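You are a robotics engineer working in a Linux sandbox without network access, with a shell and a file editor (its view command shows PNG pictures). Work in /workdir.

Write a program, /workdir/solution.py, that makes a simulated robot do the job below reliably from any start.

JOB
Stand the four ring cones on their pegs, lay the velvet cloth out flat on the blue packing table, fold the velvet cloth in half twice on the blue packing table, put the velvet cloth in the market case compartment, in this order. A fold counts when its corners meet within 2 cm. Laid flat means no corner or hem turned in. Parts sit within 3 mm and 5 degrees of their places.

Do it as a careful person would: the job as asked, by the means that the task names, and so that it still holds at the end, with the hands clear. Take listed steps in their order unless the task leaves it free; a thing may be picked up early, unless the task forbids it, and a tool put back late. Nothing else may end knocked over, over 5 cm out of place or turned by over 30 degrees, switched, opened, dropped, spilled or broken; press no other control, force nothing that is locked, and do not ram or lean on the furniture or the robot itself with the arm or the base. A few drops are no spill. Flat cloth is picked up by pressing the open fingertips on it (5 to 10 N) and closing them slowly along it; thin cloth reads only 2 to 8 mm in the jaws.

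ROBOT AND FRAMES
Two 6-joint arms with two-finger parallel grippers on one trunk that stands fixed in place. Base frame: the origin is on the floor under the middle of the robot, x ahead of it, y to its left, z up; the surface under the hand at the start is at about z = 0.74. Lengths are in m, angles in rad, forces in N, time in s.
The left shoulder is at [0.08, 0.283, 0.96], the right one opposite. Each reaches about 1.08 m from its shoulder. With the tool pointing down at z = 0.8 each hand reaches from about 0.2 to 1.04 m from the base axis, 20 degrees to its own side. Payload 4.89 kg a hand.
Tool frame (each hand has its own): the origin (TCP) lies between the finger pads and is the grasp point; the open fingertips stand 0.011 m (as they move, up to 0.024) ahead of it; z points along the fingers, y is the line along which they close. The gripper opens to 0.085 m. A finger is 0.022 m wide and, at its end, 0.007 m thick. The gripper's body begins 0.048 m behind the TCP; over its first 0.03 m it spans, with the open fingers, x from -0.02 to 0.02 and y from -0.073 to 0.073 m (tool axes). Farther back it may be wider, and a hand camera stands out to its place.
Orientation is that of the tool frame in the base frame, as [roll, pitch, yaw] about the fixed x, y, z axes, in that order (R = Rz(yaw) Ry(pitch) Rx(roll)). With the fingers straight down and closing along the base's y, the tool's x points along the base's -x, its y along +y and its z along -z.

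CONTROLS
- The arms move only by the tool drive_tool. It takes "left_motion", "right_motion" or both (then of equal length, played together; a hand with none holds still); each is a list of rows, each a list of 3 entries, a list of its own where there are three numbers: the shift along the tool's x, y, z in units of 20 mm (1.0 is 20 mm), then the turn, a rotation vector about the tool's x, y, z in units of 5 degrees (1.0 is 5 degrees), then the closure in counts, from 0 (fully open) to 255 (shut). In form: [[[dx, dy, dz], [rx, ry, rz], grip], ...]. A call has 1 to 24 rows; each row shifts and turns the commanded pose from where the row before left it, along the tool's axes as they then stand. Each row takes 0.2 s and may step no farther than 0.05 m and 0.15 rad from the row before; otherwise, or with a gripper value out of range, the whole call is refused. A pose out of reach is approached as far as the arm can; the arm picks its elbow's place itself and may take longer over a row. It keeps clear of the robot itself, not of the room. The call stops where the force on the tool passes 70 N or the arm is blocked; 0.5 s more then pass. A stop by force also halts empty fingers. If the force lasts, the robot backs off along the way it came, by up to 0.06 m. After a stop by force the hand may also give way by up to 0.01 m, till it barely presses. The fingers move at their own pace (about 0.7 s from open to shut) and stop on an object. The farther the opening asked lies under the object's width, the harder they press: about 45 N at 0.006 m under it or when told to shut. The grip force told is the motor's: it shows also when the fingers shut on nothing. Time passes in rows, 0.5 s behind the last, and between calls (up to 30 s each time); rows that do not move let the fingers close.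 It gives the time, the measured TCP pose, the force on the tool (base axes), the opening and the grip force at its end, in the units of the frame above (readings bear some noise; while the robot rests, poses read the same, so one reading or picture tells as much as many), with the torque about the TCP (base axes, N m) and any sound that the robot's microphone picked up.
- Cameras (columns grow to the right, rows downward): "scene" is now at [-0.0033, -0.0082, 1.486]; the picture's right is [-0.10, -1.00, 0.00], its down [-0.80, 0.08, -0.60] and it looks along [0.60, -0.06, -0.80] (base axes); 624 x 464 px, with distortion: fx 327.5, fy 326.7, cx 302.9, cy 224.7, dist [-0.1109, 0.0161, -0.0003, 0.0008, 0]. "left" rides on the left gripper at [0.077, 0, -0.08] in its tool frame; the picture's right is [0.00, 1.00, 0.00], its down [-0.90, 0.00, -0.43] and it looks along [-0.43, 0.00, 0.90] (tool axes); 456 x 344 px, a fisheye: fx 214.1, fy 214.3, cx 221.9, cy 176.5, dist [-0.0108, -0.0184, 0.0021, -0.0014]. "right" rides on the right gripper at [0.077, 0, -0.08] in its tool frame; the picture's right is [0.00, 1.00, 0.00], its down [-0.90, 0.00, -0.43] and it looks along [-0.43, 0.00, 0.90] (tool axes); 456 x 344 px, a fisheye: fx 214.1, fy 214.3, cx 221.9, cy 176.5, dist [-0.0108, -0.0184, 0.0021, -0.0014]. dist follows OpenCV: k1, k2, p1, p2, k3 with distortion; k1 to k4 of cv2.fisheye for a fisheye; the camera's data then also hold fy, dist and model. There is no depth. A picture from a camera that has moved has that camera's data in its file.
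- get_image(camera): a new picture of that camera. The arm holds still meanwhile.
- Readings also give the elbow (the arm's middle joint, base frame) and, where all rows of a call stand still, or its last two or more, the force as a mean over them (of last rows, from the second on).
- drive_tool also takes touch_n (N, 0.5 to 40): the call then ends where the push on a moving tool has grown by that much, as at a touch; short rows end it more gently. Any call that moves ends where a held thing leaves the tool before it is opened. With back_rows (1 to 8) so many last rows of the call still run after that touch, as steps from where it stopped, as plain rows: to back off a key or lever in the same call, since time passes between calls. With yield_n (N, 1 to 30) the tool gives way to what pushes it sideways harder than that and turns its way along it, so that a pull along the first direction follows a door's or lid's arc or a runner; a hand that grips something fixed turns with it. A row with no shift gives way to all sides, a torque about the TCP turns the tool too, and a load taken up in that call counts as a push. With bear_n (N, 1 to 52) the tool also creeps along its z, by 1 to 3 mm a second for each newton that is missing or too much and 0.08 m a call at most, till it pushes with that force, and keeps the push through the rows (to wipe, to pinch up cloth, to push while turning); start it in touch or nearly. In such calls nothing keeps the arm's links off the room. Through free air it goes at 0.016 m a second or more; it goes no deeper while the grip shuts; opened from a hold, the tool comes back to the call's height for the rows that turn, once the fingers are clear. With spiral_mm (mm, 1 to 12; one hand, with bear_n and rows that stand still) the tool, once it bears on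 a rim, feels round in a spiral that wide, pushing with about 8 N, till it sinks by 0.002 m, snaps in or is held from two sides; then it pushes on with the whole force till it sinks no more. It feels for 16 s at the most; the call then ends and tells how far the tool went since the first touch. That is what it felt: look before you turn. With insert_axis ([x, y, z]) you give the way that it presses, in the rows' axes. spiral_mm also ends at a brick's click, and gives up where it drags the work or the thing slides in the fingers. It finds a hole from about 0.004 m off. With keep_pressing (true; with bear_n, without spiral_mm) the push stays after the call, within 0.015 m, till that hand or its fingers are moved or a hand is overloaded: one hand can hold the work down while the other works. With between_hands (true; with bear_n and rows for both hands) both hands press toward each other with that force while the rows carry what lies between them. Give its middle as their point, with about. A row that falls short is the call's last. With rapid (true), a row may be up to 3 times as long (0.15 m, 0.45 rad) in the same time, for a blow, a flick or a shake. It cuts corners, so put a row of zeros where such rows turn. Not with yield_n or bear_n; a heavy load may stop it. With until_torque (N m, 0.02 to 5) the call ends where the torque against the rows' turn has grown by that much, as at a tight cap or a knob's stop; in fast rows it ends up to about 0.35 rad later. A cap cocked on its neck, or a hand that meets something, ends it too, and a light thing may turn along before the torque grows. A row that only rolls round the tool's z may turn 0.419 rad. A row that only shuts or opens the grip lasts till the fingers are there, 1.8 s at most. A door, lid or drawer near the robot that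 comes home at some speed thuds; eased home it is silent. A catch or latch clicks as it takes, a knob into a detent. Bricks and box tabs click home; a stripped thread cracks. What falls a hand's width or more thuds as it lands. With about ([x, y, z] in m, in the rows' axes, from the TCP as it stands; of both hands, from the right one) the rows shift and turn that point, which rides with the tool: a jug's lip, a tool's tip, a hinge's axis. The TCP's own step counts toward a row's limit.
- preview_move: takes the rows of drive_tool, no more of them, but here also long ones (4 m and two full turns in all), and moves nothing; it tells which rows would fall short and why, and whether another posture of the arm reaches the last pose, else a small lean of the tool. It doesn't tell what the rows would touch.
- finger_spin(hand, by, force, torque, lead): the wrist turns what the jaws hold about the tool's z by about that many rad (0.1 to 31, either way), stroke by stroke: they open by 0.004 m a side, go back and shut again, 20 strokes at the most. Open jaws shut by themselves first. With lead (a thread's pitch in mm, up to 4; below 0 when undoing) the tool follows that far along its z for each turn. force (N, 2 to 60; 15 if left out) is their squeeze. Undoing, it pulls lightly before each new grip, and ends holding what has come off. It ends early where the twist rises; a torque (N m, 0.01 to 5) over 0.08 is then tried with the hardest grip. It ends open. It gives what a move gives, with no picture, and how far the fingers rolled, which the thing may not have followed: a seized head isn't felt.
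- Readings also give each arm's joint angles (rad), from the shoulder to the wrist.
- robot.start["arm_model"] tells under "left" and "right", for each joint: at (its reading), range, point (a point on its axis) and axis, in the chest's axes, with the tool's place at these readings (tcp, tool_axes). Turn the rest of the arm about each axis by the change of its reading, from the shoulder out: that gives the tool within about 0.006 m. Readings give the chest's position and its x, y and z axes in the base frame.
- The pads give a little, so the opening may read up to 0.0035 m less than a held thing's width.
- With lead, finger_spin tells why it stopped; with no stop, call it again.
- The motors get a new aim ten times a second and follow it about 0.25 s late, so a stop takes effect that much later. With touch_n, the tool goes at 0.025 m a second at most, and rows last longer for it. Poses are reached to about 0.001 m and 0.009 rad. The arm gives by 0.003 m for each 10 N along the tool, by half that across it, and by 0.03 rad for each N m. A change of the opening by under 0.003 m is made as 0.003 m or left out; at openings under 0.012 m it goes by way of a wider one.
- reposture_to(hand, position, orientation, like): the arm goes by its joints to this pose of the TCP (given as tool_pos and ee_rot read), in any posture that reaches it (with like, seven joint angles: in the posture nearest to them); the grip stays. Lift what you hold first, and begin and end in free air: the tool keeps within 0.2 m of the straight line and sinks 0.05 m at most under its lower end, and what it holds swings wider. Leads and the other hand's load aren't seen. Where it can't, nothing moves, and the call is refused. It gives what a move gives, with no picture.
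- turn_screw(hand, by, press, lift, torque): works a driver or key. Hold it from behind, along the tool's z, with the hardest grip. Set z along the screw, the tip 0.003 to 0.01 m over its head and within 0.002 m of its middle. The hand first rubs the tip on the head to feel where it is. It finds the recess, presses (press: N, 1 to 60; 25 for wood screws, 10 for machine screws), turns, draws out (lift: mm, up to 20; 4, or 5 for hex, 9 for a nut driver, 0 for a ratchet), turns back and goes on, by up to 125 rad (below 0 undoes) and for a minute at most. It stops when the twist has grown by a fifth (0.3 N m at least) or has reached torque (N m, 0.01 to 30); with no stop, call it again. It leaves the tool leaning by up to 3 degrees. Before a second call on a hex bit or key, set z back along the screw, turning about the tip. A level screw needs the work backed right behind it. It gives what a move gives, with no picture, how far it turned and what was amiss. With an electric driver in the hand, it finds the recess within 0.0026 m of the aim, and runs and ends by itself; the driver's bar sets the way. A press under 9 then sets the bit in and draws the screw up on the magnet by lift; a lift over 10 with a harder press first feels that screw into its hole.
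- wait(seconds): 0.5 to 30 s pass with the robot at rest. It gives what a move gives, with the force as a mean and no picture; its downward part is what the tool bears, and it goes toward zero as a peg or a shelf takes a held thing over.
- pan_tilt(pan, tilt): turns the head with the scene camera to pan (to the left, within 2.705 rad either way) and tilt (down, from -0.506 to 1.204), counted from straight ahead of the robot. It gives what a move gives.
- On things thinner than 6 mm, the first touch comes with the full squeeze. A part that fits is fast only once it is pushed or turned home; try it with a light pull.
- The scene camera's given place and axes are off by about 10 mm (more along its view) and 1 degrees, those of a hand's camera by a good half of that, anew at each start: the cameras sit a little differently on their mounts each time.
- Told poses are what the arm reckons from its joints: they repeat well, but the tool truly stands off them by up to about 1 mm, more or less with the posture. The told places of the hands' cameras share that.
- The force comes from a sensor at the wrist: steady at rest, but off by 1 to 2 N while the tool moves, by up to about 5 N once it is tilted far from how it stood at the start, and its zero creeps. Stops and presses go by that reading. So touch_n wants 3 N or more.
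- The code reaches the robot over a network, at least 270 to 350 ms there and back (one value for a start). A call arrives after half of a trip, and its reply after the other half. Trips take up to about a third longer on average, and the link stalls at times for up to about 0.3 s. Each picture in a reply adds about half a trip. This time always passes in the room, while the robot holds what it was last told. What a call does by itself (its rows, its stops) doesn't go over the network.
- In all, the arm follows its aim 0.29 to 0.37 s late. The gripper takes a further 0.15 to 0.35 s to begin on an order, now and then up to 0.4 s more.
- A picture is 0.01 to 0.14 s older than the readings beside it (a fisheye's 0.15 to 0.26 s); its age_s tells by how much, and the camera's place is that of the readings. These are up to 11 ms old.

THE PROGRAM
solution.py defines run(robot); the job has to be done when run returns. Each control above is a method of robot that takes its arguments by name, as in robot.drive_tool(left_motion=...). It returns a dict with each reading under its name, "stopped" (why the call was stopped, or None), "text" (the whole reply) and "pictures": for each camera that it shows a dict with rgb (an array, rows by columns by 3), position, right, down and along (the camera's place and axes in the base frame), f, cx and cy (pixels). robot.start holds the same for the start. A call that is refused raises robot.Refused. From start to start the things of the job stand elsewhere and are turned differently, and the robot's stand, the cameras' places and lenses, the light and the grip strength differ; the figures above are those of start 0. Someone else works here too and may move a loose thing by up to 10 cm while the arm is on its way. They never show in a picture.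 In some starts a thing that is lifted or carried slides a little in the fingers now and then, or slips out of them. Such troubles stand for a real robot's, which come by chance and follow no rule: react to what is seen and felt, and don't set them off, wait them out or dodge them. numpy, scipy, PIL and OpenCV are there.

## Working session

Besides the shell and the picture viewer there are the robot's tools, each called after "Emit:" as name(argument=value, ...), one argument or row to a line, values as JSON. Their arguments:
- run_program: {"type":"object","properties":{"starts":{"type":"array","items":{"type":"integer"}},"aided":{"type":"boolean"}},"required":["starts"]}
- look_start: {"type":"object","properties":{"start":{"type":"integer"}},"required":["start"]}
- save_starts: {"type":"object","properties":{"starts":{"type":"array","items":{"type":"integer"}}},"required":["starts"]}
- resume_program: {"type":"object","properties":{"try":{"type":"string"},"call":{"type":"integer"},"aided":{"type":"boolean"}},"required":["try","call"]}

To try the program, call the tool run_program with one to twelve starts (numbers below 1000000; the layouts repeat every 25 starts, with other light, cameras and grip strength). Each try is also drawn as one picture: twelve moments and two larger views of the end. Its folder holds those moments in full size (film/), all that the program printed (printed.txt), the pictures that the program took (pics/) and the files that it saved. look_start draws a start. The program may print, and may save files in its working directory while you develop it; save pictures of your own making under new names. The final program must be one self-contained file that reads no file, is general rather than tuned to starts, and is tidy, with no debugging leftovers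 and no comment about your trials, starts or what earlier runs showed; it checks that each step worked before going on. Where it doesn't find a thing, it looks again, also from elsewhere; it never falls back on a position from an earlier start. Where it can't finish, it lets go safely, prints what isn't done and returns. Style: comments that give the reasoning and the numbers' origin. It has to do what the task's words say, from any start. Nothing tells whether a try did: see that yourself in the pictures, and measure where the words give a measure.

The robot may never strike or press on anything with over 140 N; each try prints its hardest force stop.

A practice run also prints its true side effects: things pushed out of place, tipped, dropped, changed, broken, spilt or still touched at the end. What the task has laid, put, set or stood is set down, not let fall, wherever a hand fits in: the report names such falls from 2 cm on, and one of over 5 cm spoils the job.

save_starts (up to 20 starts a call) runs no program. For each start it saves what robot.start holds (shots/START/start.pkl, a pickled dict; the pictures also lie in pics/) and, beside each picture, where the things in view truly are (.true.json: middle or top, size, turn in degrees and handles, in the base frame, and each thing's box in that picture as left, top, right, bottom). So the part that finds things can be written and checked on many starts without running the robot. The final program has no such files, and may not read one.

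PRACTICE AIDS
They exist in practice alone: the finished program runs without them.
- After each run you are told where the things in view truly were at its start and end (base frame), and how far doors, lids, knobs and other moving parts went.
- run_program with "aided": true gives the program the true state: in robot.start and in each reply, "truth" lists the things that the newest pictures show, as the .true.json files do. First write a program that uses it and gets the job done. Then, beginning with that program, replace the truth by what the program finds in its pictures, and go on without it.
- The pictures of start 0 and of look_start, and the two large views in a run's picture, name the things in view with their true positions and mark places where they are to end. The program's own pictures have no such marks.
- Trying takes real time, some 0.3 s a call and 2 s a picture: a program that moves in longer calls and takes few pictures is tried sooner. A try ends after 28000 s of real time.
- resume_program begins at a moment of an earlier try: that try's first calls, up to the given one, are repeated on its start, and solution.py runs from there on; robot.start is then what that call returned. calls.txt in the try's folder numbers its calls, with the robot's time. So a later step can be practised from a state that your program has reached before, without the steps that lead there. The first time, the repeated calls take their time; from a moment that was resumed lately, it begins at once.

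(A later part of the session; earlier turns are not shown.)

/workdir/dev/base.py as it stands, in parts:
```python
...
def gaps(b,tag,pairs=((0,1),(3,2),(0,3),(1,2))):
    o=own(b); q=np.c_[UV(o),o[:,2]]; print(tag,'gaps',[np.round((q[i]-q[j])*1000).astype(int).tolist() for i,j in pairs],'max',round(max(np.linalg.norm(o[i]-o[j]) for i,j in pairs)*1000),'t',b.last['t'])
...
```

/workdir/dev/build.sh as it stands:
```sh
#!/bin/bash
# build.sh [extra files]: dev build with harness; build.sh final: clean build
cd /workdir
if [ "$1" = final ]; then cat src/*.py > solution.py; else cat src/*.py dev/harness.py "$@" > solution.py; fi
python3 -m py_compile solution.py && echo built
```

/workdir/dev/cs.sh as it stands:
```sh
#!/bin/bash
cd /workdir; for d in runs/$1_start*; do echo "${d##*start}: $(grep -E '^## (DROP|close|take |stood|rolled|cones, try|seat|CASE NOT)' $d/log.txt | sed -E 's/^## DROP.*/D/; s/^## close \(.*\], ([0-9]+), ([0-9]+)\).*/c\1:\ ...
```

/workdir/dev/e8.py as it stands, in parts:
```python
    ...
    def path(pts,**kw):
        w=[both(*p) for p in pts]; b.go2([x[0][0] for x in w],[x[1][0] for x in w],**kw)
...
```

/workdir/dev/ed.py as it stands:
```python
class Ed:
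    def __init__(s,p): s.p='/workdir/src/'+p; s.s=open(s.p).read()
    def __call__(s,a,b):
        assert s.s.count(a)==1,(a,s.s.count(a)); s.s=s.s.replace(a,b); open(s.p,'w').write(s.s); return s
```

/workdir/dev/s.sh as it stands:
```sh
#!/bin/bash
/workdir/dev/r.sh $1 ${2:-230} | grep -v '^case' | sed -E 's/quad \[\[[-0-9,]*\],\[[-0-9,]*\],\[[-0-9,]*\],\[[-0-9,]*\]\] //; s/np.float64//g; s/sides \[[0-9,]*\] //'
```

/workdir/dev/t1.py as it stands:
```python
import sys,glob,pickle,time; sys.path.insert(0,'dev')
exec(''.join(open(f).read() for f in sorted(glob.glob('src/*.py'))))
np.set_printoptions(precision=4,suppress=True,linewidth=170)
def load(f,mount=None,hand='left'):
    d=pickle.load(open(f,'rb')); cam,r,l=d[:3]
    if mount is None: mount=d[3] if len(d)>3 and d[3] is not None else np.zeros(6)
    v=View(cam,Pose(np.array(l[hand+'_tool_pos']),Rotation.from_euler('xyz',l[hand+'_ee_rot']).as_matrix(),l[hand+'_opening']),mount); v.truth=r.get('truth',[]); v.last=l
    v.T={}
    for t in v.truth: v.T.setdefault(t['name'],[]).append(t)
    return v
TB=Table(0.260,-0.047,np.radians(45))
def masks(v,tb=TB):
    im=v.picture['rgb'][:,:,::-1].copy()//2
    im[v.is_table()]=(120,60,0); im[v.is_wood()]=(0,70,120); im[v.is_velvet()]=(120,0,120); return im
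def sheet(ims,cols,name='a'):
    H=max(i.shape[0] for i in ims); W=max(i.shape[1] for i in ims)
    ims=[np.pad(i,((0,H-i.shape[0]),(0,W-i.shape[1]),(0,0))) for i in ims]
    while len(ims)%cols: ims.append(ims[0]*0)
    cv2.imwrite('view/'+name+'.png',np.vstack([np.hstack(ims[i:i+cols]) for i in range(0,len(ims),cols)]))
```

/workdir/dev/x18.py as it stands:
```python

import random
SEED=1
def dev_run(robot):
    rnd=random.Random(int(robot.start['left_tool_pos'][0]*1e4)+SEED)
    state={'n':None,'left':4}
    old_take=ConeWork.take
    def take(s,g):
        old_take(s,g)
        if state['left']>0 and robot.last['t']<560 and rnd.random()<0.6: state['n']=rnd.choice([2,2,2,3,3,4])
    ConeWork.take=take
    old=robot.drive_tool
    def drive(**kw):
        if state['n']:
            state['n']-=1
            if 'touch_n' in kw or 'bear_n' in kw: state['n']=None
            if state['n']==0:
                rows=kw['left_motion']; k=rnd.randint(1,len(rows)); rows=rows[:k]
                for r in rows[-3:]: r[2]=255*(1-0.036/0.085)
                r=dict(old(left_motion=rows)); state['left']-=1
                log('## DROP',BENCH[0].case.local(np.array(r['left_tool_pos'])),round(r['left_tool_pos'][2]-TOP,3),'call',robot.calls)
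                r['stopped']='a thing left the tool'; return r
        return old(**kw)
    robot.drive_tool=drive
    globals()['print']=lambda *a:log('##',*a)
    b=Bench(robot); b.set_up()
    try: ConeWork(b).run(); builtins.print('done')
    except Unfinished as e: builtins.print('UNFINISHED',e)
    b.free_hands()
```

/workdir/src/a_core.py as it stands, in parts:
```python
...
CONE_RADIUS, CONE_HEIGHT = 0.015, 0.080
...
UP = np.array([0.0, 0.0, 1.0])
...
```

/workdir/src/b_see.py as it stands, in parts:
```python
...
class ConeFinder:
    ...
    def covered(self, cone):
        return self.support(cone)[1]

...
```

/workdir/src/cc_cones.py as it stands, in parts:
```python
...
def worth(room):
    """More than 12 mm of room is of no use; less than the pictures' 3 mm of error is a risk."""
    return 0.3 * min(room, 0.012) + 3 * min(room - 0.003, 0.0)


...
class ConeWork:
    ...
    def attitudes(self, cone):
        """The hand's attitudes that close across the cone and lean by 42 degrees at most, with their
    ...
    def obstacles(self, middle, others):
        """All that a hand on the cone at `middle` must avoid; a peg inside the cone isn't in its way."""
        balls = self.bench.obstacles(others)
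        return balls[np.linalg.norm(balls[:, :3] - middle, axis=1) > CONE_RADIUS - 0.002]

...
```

```bash
cd /workdir; python3 - <<'E'
import sys; sys.path.insert(0,'dev')
from ed import Ed
e=Ed('b_see.py')
e('''        if self.covered(tipped) < 1.05 * self.covered(lying):
            tipped = lying
        better = self.covered(tipped) > (1 + least_tilt / 4) * self.covered(standing)
        return tipped if better and tipped.axis[2] < np.cos(least_tilt) else standing
''','''        best = lying if self.covered(tipped) < 1.05 * self.covered(lying) else tipped
        if self.covered(best) < (1 + least_tilt / 4) * self.covered(standing) or best.axis[2] > np.cos(least_tilt):
            return standing
        # Blur widens the outline, which brings a free fit some 4 mm too near the camera.
        return lying if best is lying else tipped._replace(foot=tipped.foot - 0.004 * UP)
''')
e=Ed('cc_cones.py')
e('''    # Where on a cone the pads may begin, and its width there; then the gaps between the open jaws
    # and the cone. The last number of each is its cost, in the units of worth().
''','''    # Where on a cone the pads may begin, and its width there; the gaps between the open jaws and
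    # the cone; and how far the fingertips pass its axis, if the floor lets them. The last number of
    # each is its cost, in the units of worth().
''')
e('''    APPROACH = 0.08 ''','''    BITES = ((0.012, 0.0), (0.005, 0.004))
    APPROACH = 0.08 ''')
e('''        options = [(cost + zone[2] + gaps[2], R, zone, gaps) for cost, R in self.attitudes(cone)
                   for zone in self.ZONES for gaps in self.GAPS]
''','''        options = [(cost + sum(choice[-1] for choice in choices), R, *choices) for cost, R in self.attitudes(cone)
                   for choices in itertools.product(self.ZONES, self.GAPS, self.BITES)]
''')
e('''(one, other, _) in sorted(''','''(one, other, _), (bite, _) in sorted(''')
e('''            # The fingertips pass the cone's axis by 12 mm, as far as the floor lets them.
            along = begin + 0.012 * abs''','''            along = begin + bite * abs''')
e('''along * cone.axis + 0.012 * R[:, 2]''','''along * cone.axis + bite * R[:, 2]''')
e('''            if short > 0.009 or not''','''            if bite - short < 0.003 or not''')
e('''        def room(shift):
            thick = middle + shift * side + np.array([[-0.012], [0.0], [0.012]]) * cone.axis
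            return np.min(np.linalg.norm((thick[:, None] - balls[:, :3])[..., :2], axis=2) - balls[:, 3]) - CONE_RADIUS
''','''        beside = balls[np.abs((balls[:, :3] - middle) @ cone.axis) < 0.014]

        def room(shift):
            return np.min(np.abs((beside[:, :3] - middle) @ side - shift) - beside[:, 3], initial=1.0) - CONE_RADIUS
''')
e('''        balls = self.obstacles(middle, others)

        beside''','''        balls = self.obstacles(middle, others)
        beside''')
e('''room(way * 0.01) < room(0.0) + 0.005:''','''room(way * 0.01) < max(room(0.0), 0.002) + 0.005:''')
E
time python3 dev/t22.py 066_start1016 29 48 | sed 's/np.float64//g' | cut -c1-220
```

```text
29 foot [65 47 21] [0.98 0.02 0.22] across 0.0166 w 0.025 goal [133  49  52] stop [141  49  57] z [-0.4  -0.01 -0.92] y [ 0.02 -1.    0.  ] room [(-1.3), (3.2), (9.9), (15.7), (24.5)] [0.1, -0.7, 2.1]
35 foot [64 47 20] [0.97 0.03 0.23] across 0.0166 w 0.025 goal [121  43  45] stop [141  49  57] z [ 0.19  0.51 -0.84] y [-0.14  0.86  0.49] room [(-2.8), (-2.8), (1.7), (9.8), (19.9)] [0.5, -0.2, 2.6]
41 foot [64 47 20] [0.97 0.03 0.24] across 0.0166 w 0.033 goal [132  57  51] stop [119  36  60] z [-0.39 -0.42 -0.82] y [-0.09 -0.87  0.49] room [(-5.5), (-4.9), (1.7), (10.7), (22.7)] [-0.2, 0.3, 1.4]
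47 foot [64 48 21] [0.97 0.02 0.23] across 0.0166 w 0.025 goal [132  49  52] stop [129  60  67] z [-0.39 -0.01 -0.92] y [ 0.02 -1.    0.  ] room [(-0.8), (3.2), (10.0), (15.6), (24.3)] [0.2, -0.3, 0.5]
real	0m16.030s
user	0m16.120s
sys	0m0.117s
```

```bash
cd /workdir; sed -i 's/^SEED=1/SEED=1/; s/^def dev_run(robot):/LIMIT=900\ndef dev_run(robot):/' dev/x18.py; dev/build.sh dev/x18.py
```

```text
built
```

Emit:
run_program(
  starts=[1010,1016,1007,1009,1011,1012,1014,1015,1017,1018,1021,1022],
  aided=true,
)

```text
start 1010: the program ran to its end; ended at 527 s after 244 calls; force stops 0; side effects: none; picture: runs/067_start1010/film.png
truly, at the start (base frame, m): market case middle [0.62, 0.135, 0.756], turned -137.0 degrees; ring cone middle [0.881, 0.029, 0.786], turned 121.0 degrees; ring cone middle [0.826, -0.004, 0.786], turned 121.0 degrees; ring cone middle [0.771, -0.036, 0.786], turned 121.0 degrees; ring cone middle [0.716, -0.069, 0.786], turned 121.0 degrees; velvet cloth middle [0.949, 0.301, 0.755], its own corners [[0.97, 0.364, 0.741], [0.883, 0.323, 0.741], [0.879, 0.163, 0.741], [1.029, 0.34, 0.741]], 35% lying open; blue packing table top [0.902, 0.23, 0.74], turned 135.0 degrees; market case compartment top [0.592, 0.109, 0.746], turned -137.0 degrees; grey cone board middle [0.799, -0.02, 0.743], turned -149.0 degrees
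truly, at the end (base frame, m): market case middle [0.619, 0.136, 0.756], turned -137.0 degrees; ring cone middle [0.638, 0.26, 0.786], turned -80.0 degrees; ring cone middle [0.673, 0.222, 0.786], turned -92.0 degrees; ring cone middle [0.709, 0.183, 0.786], turned 174.0 degrees; ring cone middle [0.744, 0.146, 0.786], turned 121.0 degrees; velvet cloth middle [0.949, 0.301, 0.755], its own corners [[0.97, 0.364, 0.741], [0.883, 0.323, 0.741], [0.879, 0.163, 0.741], [1.029, 0.34, 0.741]], 35% lying open; blue packing table top [0.902, 0.23, 0.74], turned 135.0 degrees; market case compartment top [0.591, 0.109, 0.746], turned -137.0 degrees; grey cone board middle [0.799, -0.02, 0.743], turned -149.0 degrees
done

start 1016: the program ran to its end; ended at 332 s after 174 calls; force stops 0; side effects: none; picture: runs/067_start1016/film.png
truly, at the start (base frame, m): market case middle [0.638, 0.148, 0.756], turned -136.0 degrees; ring cone middle [0.89, 0.094, 0.786], turned 133.0 degrees; ring cone middle [0.843, 0.051, 0.786], turned 133.0 degrees; ring cone middle [0.796, 0.007, 0.786], turned 133.0 degrees; ring cone middle [0.749, -0.036, 0.786], turned 133.0 degrees; velvet cloth middle [0.949, 0.301, 0.755], its own corners [[0.97, 0.364, 0.741], [0.883, 0.323, 0.741], [0.879, 0.163, 0.741], [1.029, 0.34, 0.741]], 35% lying open; blue packing table top [0.902, 0.23, 0.74], turned 135.0 degrees; market case compartment top [0.61, 0.121, 0.746], turned -136.0 degrees; grey cone board middle [0.82, 0.029, 0.743], turned -137.0 degrees
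truly, at the end (base frame, m): market case middle [0.637, 0.148, 0.756], turned -136.0 degrees; ring cone middle [0.653, 0.273, 0.786], turned 173.0 degrees; ring cone middle [0.689, 0.235, 0.786], turned -170.0 degrees; ring cone middle [0.726, 0.198, 0.786], turned 132.0 degrees; ring cone middle [0.762, 0.161, 0.786], turned 137.0 degrees; velvet cloth middle [0.949, 0.301, 0.755], its own corners [[0.97, 0.364, 0.741], [0.883, 0.323, 0.741], [0.879, 0.163, 0.741], [1.029, 0.34, 0.741]], 35% lying open; blue packing table top [0.902, 0.23, 0.74], turned 135.0 degrees; market case compartment top [0.609, 0.121, 0.746], turned -136.0 degrees; grey cone board middle [0.82, 0.029, 0.743], turned -137.0 degrees
done

start 1007: the program ran to its end; ended at 363 s after 188 calls; force stops 0; side effects: none; picture: runs/067_start1007/film.png
truly, at the start (base frame, m): market case middle [0.637, 0.131, 0.756], turned -139.0 degrees; ring cone middle [0.871, 0.097, 0.786], turned 143.0 degrees; ring cone middle [0.832, 0.045, 0.786], turned 143.0 degrees; ring cone middle [0.794, -0.006, 0.786], turned 143.0 degrees; ring cone middle [0.755, -0.057, 0.786], turned 143.0 degrees; velvet cloth middle [0.949, 0.301, 0.755], its own corners [[0.97, 0.364, 0.741], [0.883, 0.323, 0.741], [0.879, 0.163, 0.741], [1.029, 0.34, 0.741]], 35% lying open; blue packing table top [0.902, 0.23, 0.74], turned 135.0 degrees; market case compartment top [0.608, 0.106, 0.746], turned -139.0 degrees; grey cone board middle [0.813, 0.02, 0.743], turned -127.0 degrees
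truly, at the end (base frame, m): market case middle [0.635, 0.132, 0.756], turned -139.0 degrees; ring cone middle [0.658, 0.256, 0.786], turned -99.0 degrees; ring cone middle [0.692, 0.216, 0.786], turned 132.0 degrees; ring cone middle [0.726, 0.177, 0.786], turned 133.0 degrees; ring cone middle [0.76, 0.138, 0.786], turned 143.0 degrees; velvet cloth middle [0.949, 0.301, 0.755], its own corners [[0.97, 0.364, 0.741], [0.883, 0.323, 0.741], [0.879, 0.163, 0.741], [1.029, 0.34, 0.741]], 35% lying open; blue packing table top [0.902, 0.23, 0.74], turned 135.0 degrees; market case compartment top [0.606, 0.106, 0.746], turned -139.0 degrees; grey cone board middle [0.813, 0.02, 0.743], turned -127.0 degrees
done

start 1009: the program ran to its end; ended at 913 s after 409 calls; force stops 0; side effects: ring cone4 is still touched; picture: runs/067_start1009/film.png
truly, at the start (base frame, m): market case middle [0.61, 0.112, 0.756], turned -140.0 degrees; ring cone middle [0.88, 0.115, 0.786], turned 136.0 degrees; ring cone middle [0.836, 0.069, 0.786], turned 136.0 degrees; ring cone middle [0.791, 0.023, 0.786], turned 136.0 degrees; ring cone middle [0.747, -0.023, 0.786], turned 136.0 degrees; velvet cloth middle [0.949, 0.301, 0.755], its own corners [[0.97, 0.364, 0.741], [0.883, 0.323, 0.741], [0.879, 0.163, 0.741], [1.029, 0.34, 0.741]], 35% lying open; blue packing table top [0.902, 0.23, 0.74], turned 135.0 degrees; market case compartment top [0.58, 0.087, 0.746], turned -140.0 degrees; grey cone board middle [0.814, 0.046, 0.743], turned -134.0 degrees
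truly, at the end (base frame, m): market case middle [0.598, 0.11, 0.756], turned -138.0 degrees; ring cone middle [0.643, 0.178, 0.76], turned 62.0 degrees; ring cone middle [0.574, 0.195, 0.786], turned 149.0 degrees; ring cone middle [0.619, 0.234, 0.786], turned 160.0 degrees; ring cone middle [0.659, 0.203, 0.809], turned 143.0 degrees; velvet cloth middle [0.949, 0.301, 0.755], its own corners [[0.97, 0.364, 0.741], [0.883, 0.323, 0.741], [0.879, 0.163, 0.741], [1.029, 0.34, 0.741]], 35% lying open; blue packing table top [0.902, 0.23, 0.74], turned 135.0 degrees; market case compartment top [0.569, 0.084, 0.746], turned -138.0 degrees; grey cone board middle [0.814, 0.046, 0.743], turned -134.0 degrees
CRASH SystemError('dev time cap')

start 1011: the program ran to its end; ended at 522 s after 261 calls; force stops 0; side effects: none; picture: runs/067_start1011/film.png
truly, at the start (base frame, m): market case middle [0.651, 0.178, 0.756], turned -135.0 degrees; ring cone middle [0.86, 0.099, 0.786], turned 150.0 degrees; ring cone middle [0.828, 0.043, 0.786], turned 150.0 degrees; ring cone middle [0.796, -0.012, 0.786], turned 150.0 degrees; ring cone middle [0.763, -0.067, 0.786], turned 150.0 degrees; velvet cloth middle [0.949, 0.301, 0.755], its own corners [[0.97, 0.364, 0.741], [0.883, 0.323, 0.741], [0.879, 0.163, 0.741], [1.029, 0.34, 0.741]], 35% lying open; blue packing table top [0.902, 0.23, 0.74], turned 135.0 degrees; market case compartment top [0.624, 0.151, 0.746], turned -135.0 degrees; grey cone board middle [0.812, 0.016, 0.743], turned -120.0 degrees
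truly, at the end (base frame, m): market case middle [0.652, 0.182, 0.756], turned -135.0 degrees; ring cone middle [0.666, 0.306, 0.786], turned -149.0 degrees; ring cone middle [0.777, 0.197, 0.786], turned 149.0 degrees; ring cone middle [0.703, 0.27, 0.786], turned 130.0 degrees; ring cone middle [0.74, 0.233, 0.786], turned 110.0 degrees; velvet cloth middle [0.949, 0.301, 0.755], its own corners [[0.97, 0.364, 0.741], [0.883, 0.323, 0.741], [0.879, 0.163, 0.741], [1.029, 0.34, 0.741]], 35% lying open; blue packing table top [0.902, 0.23, 0.74], turned 135.0 degrees; market case compartment top [0.625, 0.154, 0.746], turned -135.0 degrees; grey cone board middle [0.812, 0.016, 0.743], turned -120.0 degrees
done

start 1012: the program ran to its end; ended at 272 s after 151 calls; force stops 0; side effects: none; picture: runs/067_start1012/film.png
truly, at the start (base frame, m): market case middle [0.628, 0.128, 0.756], turned -134.0 degrees; ring cone middle [0.841, 0.082, 0.786], turned 159.0 degrees; ring cone middle [0.818, 0.023, 0.786], turned 159.0 degrees; ring cone middle [0.796, -0.037, 0.786], turned 159.0 degrees; ring cone middle [0.773, -0.097, 0.786], turned 159.0 degrees; velvet cloth middle [0.949, 0.301, 0.755], its own corners [[0.97, 0.364, 0.741], [0.883, 0.323, 0.741], [0.879, 0.163, 0.741], [1.029, 0.34, 0.741]], 35% lying open; blue packing table top [0.902, 0.23, 0.74], turned 135.0 degrees; market case compartment top [0.602, 0.1, 0.746], turned -134.0 degrees; grey cone board middle [0.807, -0.007, 0.743], turned -111.0 degrees
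truly, at the end (base frame, m): market case middle [0.629, 0.13, 0.756], turned -133.0 degrees; ring cone middle [0.639, 0.255, 0.786], turned 180.0 degrees; ring cone middle [0.678, 0.219, 0.786], turned 140.0 degrees; ring cone middle [0.715, 0.184, 0.786], turned 144.0 degrees; ring cone middle [0.753, 0.148, 0.786], turned 169.0 degrees; velvet cloth middle [0.949, 0.301, 0.755], its own corners [[0.97, 0.364, 0.741], [0.883, 0.323, 0.741], [0.879, 0.163, 0.741], [1.029, 0.34, 0.741]], 35% lying open; blue packing table top [0.902, 0.23, 0.74], turned 135.0 degrees; market case compartment top [0.602, 0.101, 0.746], turned -133.0 degrees; grey cone board middle [0.807, -0.007, 0.743], turned -111.0 degrees
done

start 1014: the program ran to its end; ended at 195 s after 101 calls; force stops 0; side effects: none; picture: runs/067_start1014/film.png
truly, at the start (base frame, m): market case middle [0.647, 0.14, 0.756], turned -130.0 degrees; ring cone middle [0.842, 0.095, 0.786], turned 144.0 degrees; ring cone middle [0.804, 0.043, 0.786], turned 144.0 degrees; ring cone middle [0.766, -0.008, 0.786], turned 144.0 degrees; ring cone middle [0.728, -0.06, 0.786], turned 144.0 degrees; velvet cloth middle [0.949, 0.301, 0.755], its own corners [[0.97, 0.364, 0.741], [0.883, 0.323, 0.741], [0.879, 0.163, 0.741], [1.029, 0.34, 0.741]], 35% lying open; blue packing table top [0.902, 0.23, 0.74], turned 135.0 degrees; market case compartment top [0.622, 0.11, 0.746], turned -130.0 degrees; grey cone board middle [0.785, 0.018, 0.743], turned -126.0 degrees
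truly, at the end (base frame, m): market case middle [0.643, 0.141, 0.756], turned -129.0 degrees; ring cone middle [0.644, 0.266, 0.786], turned -176.0 degrees; ring cone middle [0.684, 0.233, 0.786], turned 144.0 degrees; ring cone middle [0.724, 0.201, 0.786], turned 144.0 degrees; ring cone middle [0.765, 0.168, 0.786], turned 153.0 degrees; velvet cloth middle [0.949, 0.301, 0.755], its own corners [[0.97, 0.364, 0.741], [0.883, 0.323, 0.741], [0.879, 0.163, 0.741], [1.029, 0.34, 0.741]], 35% lying open; blue packing table top [0.902, 0.23, 0.74], turned 135.0 degrees; market case compartment top [0.618, 0.111, 0.746], turned -129.0 degrees; grey cone board middle [0.785, 0.018, 0.743], turned -126.0 degrees
done

start 1015: the program ran to its end; ended at 904 s after 472 calls; force stops 0; side effects: none; picture: runs/067_start1015/film.png
truly, at the start (base frame, m): market case middle [0.617, 0.128, 0.756], turned -138.0 degrees; ring cone middle [0.822, 0.076, 0.786], turned 161.0 degrees; ring cone middle [0.801, 0.016, 0.786], turned 161.0 degrees; ring cone middle [0.78, -0.045, 0.786], turned 161.0 degrees; ring cone middle [0.759, -0.105, 0.786], turned 161.0 degrees; velvet cloth middle [0.949, 0.301, 0.755], its own corners [[0.97, 0.364, 0.741], [0.883, 0.323, 0.741], [0.879, 0.163, 0.741], [1.029, 0.34, 0.741]], 35% lying open; blue packing table top [0.902, 0.23, 0.74], turned 135.0 degrees; market case compartment top [0.588, 0.102, 0.746], turned -138.0 degrees; grey cone board middle [0.791, -0.015, 0.743], turned -109.0 degrees
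truly, at the end (base frame, m): market case middle [0.618, 0.128, 0.756], turned -138.0 degrees; ring cone middle [0.713, 0.137, 0.761], turned 46.0 degrees; ring cone middle [0.64, 0.251, 0.786], turned 172.0 degrees; ring cone middle [0.674, 0.212, 0.786], turned 137.0 degrees; ring cone middle [0.709, 0.173, 0.786], turned 100.0 degrees; velvet cloth middle [0.949, 0.301, 0.755], its own corners [[0.97, 0.364, 0.741], [0.883, 0.323, 0.741], [0.879, 0.163, 0.741], [1.029, 0.34, 0.741]], 35% lying open; blue packing table top [0.902, 0.23, 0.74], turned 135.0 degrees; market case compartment top [0.589, 0.102, 0.746], turned -138.0 degrees; grey cone board middle [0.791, -0.015, 0.743], turned -109.0 degrees
CRASH SystemError('dev time cap')

start 1017: the program ran to its end; ended at 245 s after 122 calls; force stops 0; side effects: none; picture: runs/067_start1017/film.png
truly, at the start (base frame, m): market case middle [0.627, 0.116, 0.756], turned -134.0 degrees; ring cone middle [0.833, 0.08, 0.786], turned 132.0 degrees; ring cone middle [0.785, 0.037, 0.786], turned 132.0 degrees; ring cone middle [0.737, -0.006, 0.786], turned 132.0 degrees; ring cone middle [0.689, -0.048, 0.786], turned 132.0 degrees; velvet cloth middle [0.949, 0.301, 0.755], its own corners [[0.97, 0.364, 0.741], [0.883, 0.323, 0.741], [0.879, 0.163, 0.741], [1.029, 0.34, 0.741]], 35% lying open; blue packing table top [0.902, 0.23, 0.74], turned 135.0 degrees; market case compartment top [0.6, 0.088, 0.746], turned -134.0 degrees; grey cone board middle [0.761, 0.016, 0.743], turned -138.0 degrees
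truly, at the end (base frame, m): market case middle [0.627, 0.117, 0.756], turned -134.0 degrees; ring cone middle [0.639, 0.242, 0.786], turned 161.0 degrees; ring cone middle [0.677, 0.206, 0.786], turned -138.0 degrees; ring cone middle [0.715, 0.169, 0.786], turned -138.0 degrees; ring cone middle [0.752, 0.133, 0.786], turned 146.0 degrees; velvet cloth middle [0.949, 0.301, 0.755], its own corners [[0.97, 0.364, 0.741], [0.883, 0.323, 0.741], [0.879, 0.163, 0.741], [1.029, 0.34, 0.741]], 35% lying open; blue packing table top [0.902, 0.23, 0.74], turned 135.0 degrees; market case compartment top [0.6, 0.089, 0.746], turned -134.0 degrees; grey cone board middle [0.761, 0.016, 0.743], turned -138.0 degrees
done

start 1018: the program ran to its end; ended at 236 s after 107 calls; force stops 0; side effects: none; picture: runs/067_start1018/film.png
truly, at the start (base frame, m): market case middle [0.634, 0.156, 0.756], turned -136.0 degrees; ring cone middle [0.892, 0.071, 0.786], turned 136.0 degrees; ring cone middle [0.848, 0.024, 0.786], turned 136.0 degrees; ring cone middle [0.804, -0.022, 0.786], turned 136.0 degrees; ring cone middle [0.76, -0.068, 0.786], turned 136.0 degrees; velvet cloth middle [0.949, 0.301, 0.755], its own corners [[0.97, 0.364, 0.741], [0.883, 0.323, 0.741], [0.879, 0.163, 0.741], [1.029, 0.34, 0.741]], 35% lying open; blue packing table top [0.902, 0.23, 0.74], turned 135.0 degrees; market case compartment top [0.606, 0.129, 0.746], turned -136.0 degrees; grey cone board middle [0.826, 0.001, 0.743], turned -134.0 degrees
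truly, at the end (base frame, m): market case middle [0.632, 0.158, 0.756], turned -135.0 degrees; ring cone middle [0.639, 0.287, 0.795], turned -177.0 degrees; ring cone middle [0.683, 0.245, 0.786], turned -133.0 degrees; ring cone middle [0.72, 0.208, 0.786], turned -133.0 degrees; ring cone middle [0.756, 0.172, 0.786], turned 137.0 degrees; velvet cloth middle [0.949, 0.301, 0.755], its own corners [[0.97, 0.364, 0.741], [0.883, 0.323, 0.741], [0.879, 0.163, 0.741], [1.029, 0.34, 0.741]], 35% lying open; blue packing table top [0.902, 0.23, 0.74], turned 135.0 degrees; market case compartment top [0.604, 0.13, 0.746], turned -135.0 degrees; grey cone board middle [0.826, 0.001, 0.743], turned -134.0 degrees
done

start 1021: the program ran to its end; ended at 328 s after 160 calls; force stops 0; side effects: none; picture: runs/067_start1021/film.png
truly, at the start (base frame, m): market case middle [0.664, 0.152, 0.756], turned -135.0 degrees; ring cone middle [0.881, 0.067, 0.786], turned 159.0 degrees; ring cone middle [0.858, 0.007, 0.786], turned 159.0 degrees; ring cone middle [0.835, -0.053, 0.786], turned 159.0 degrees; ring cone middle [0.812, -0.113, 0.786], turned 159.0 degrees; velvet cloth middle [0.949, 0.301, 0.755], its own corners [[0.97, 0.364, 0.741], [0.883, 0.323, 0.741], [0.879, 0.163, 0.741], [1.029, 0.34, 0.741]], 35% lying open; blue packing table top [0.902, 0.23, 0.74], turned 135.0 degrees; market case compartment top [0.636, 0.125, 0.746], turned -135.0 degrees; grey cone board middle [0.846, -0.023, 0.743], turned -111.0 degrees
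truly, at the end (base frame, m): market case middle [0.662, 0.153, 0.756], turned -135.0 degrees; ring cone middle [0.676, 0.278, 0.786], turned 179.0 degrees; ring cone middle [0.707, 0.247, 0.795], turned -179.0 degrees; ring cone middle [0.749, 0.205, 0.786], turned 156.0 degrees; ring cone middle [0.787, 0.168, 0.786], turned 142.0 degrees; velvet cloth middle [0.949, 0.301, 0.755], its own corners [[0.97, 0.364, 0.741], [0.883, 0.323, 0.741], [0.879, 0.163, 0.741], [1.029, 0.34, 0.741]], 35% lying open; blue packing table top [0.902, 0.23, 0.74], turned 135.0 degrees; market case compartment top [0.635, 0.125, 0.746], turned -135.0 degrees
done

start 1022: the program ran to its end; ended at 577 s after 273 calls; force stops 0; side effects: none; picture: runs/067_start1022/film.png
truly, at the start (base frame, m): market case middle [0.617, 0.123, 0.756], turned -133.0 degrees; ring cone middle [0.825, 0.072, 0.786], turned 154.0 degrees; ring cone middle [0.797, 0.015, 0.786], turned 154.0 degrees; ring cone middle [0.769, -0.043, 0.786], turned 154.0 degrees; ring cone middle [0.741, -0.1, 0.786], turned 154.0 degrees; velvet cloth middle [0.949, 0.301, 0.755], its own corners [[0.97, 0.364, 0.741], [0.883, 0.323, 0.741], [0.879, 0.163, 0.741], [1.029, 0.34, 0.741]], 35% lying open; blue packing table top [0.902, 0.23, 0.74], turned 135.0 degrees; market case compartment top [0.59, 0.094, 0.746], turned -133.0 degrees; grey cone board middle [0.783, -0.014, 0.743], turned -116.0 degrees
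truly, at the end (base frame, m): market case middle [0.616, 0.121, 0.756], turned -132.0 degrees; ring cone middle [0.623, 0.245, 0.786], turned -177.0 degrees; ring cone middle [0.662, 0.211, 0.786], turned 30.0 degrees; ring cone middle [0.701, 0.176, 0.786], turned 134.0 degrees; ring cone middle [0.739, 0.142, 0.786], turned 164.0 degrees; velvet cloth middle [0.949, 0.301, 0.755], its own corners [[0.97, 0.364, 0.741], [0.883, 0.323, 0.741], [0.879, 0.163, 0.741], [1.029, 0.34, 0.741]], 35% lying open; blue packing table top [0.902, 0.23, 0.74], turned 135.0 degrees; market case compartment top [0.59, 0.092, 0.746], turned -132.0 degrees; grey cone board middle [0.783, -0.014, 0.743], turned -116.0 degrees
done
```

```bash
cd /workdir; dev/cs.sh 067 | cut -c1-420; for s in 1018 1021; do grep "^## survey\|^## DROP\|^## seat" runs/067_start$s/log.txt | cut -c1-110; done
```

```text
1007: t D !sl t D !sl !a cone is no longer where it c32:31 t UP t D !sl t D !sl t S t S t S 
1009: t D !sl c90:90 !jaws c90:91 !jaws c90:91 !jaws c90:91 roll c90:90 !jaws t D !sl t D !sl t D !sl t S t S c90:90 roll c79:63 !jaws c36:35 t UP t S c66:63 t UP t S c90:90 roll c68:64 t UP t 
1010: t !sl D c90:90 t UP t S t D !sl t D !sl t S t D !sl c77:76 roll c77:76 t UP t S t S 
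1011: t D !sl c90:90 t UP c90:91 t UP t D !sl t D !sl c42:41 t UP t S t D !sl t S t S c90:90 t UP t S 
1012: t S t D !sl t S t D !sl t S t D !sl t S 
1014: t S t S t S t S 
1015: t D !sl c90:90 !jaws c90:90 !jaws c90:90 !jaws c90:90 !a pose was out of reach c90:90 !jaws t D !sl t D !sl t S c90:91 !jaws c90:90 !a pose was out of reach c90:90 !a pose was out of reach c90:90 !a pose was out of reach c90:90 !a pose was out of reach c90:90 !a pose was out of reach c90:90 !a pose was out of reach c90:90 !a pose was out of reach c90:90 !a pose was out of reach c90:90 !a pose was out of reach c
1016: t S t D !sl t D !sl t D !sl t S t S t D !sl t S 
1017: t D !sl t S t S t D !sl t S 
1018: t D !sl t S t S t S 
1021: t S t D !sl t D !sl t D !sl t S t D !sl t S 
1022: t D !sl c90:90 t UP t D !sl t D !sl c76:73 roll c71:68 t UP t S t D !sl c90:91 roll c90:91 t UP t S t S t S 
## survey 0 [([-1.3, 0.4, 0.0], 0, 0), ([-2.0, 0.9, 0.0], 0, 0), ([-3.4, 1.3, 0.0], 0, 0), ([-2.9, 2.1, 0.0], 
## DROP [0.098  0.0782] 0.081 call 29
## survey 1 [([-1.2, 0.7, 0.0], 0, 0), ([-2.0, 1.4, 0.0], 0, 0), ([-2.8, 2.1, 0.0], 0, 0)] pic 13
## seat True [ 1.5 -2.  -0.5] call 53
## survey 2 [([-2.3, 1.1, 0.0], 0, 0), ([-1.1, 0.3, 0.0], 0, 0)] pic 18
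## seat True [ 1.3 -2.3 -0.2] call 77
## survey 3 [([-1.3, 0.7, 0.0], 0, 0)] pic 23
## seat True [ 1.4 -1.4 -0.5] call 100
## survey 4 [] pic 26
## survey 0 [([-1.8, 1.8, 0.0], 0, 0), ([-2.1, 0.8, 0.0], 0, 0), ([-2.9, 0.4, 0.0], 0, 0), ([-2.8, 0.9, 0.0], 
## seat True [ 0.7 -0.1 -0.2] call 31
## survey 1 [([-1.6, 2.0, 0.0], 0, 0), ([-2.4, 1.3, 0.0], 0, 0), ([-2.5, 0.8, 0.0], 0, 0)] pic 13
## DROP [0.0552 0.0263] 0.09 call 49
## survey 1 [([-2.1, 1.3, 0.0], 0, 0), ([-1.8, 2.0, 0.0], 0, 0), ([-2.5, 0.9, 0.0], 0, 0)] pic 18
## DROP [0.0975 0.0265] 0.08 call 69
## survey 2 [([-1.3, 1.6, 0.0], 0, 0), ([-1.7, 0.9, 0.0], 0, 0)] pic 23
## DROP [ 0.0551 -0.0254] 0.091 call 88
## survey 2 [([-1.2, 0.7, 0.0], 0, 0), ([-1.7, 1.4, 0.0], 0, 0)] pic 28
## seat True [ 0.1 -0.8 -2.6] call 110
## survey 3 [([-1.7, 1.8, 0.0], 0, 0)] pic 33
## DROP [-0.0661 -0.2579] 0.092 call 127
## survey 3 [([-2.3, 2.1, 0.0], 0, 0)] pic 37
## seat True [-0.6  1.2  0.2] call 152
## survey 4 [] pic 40
```

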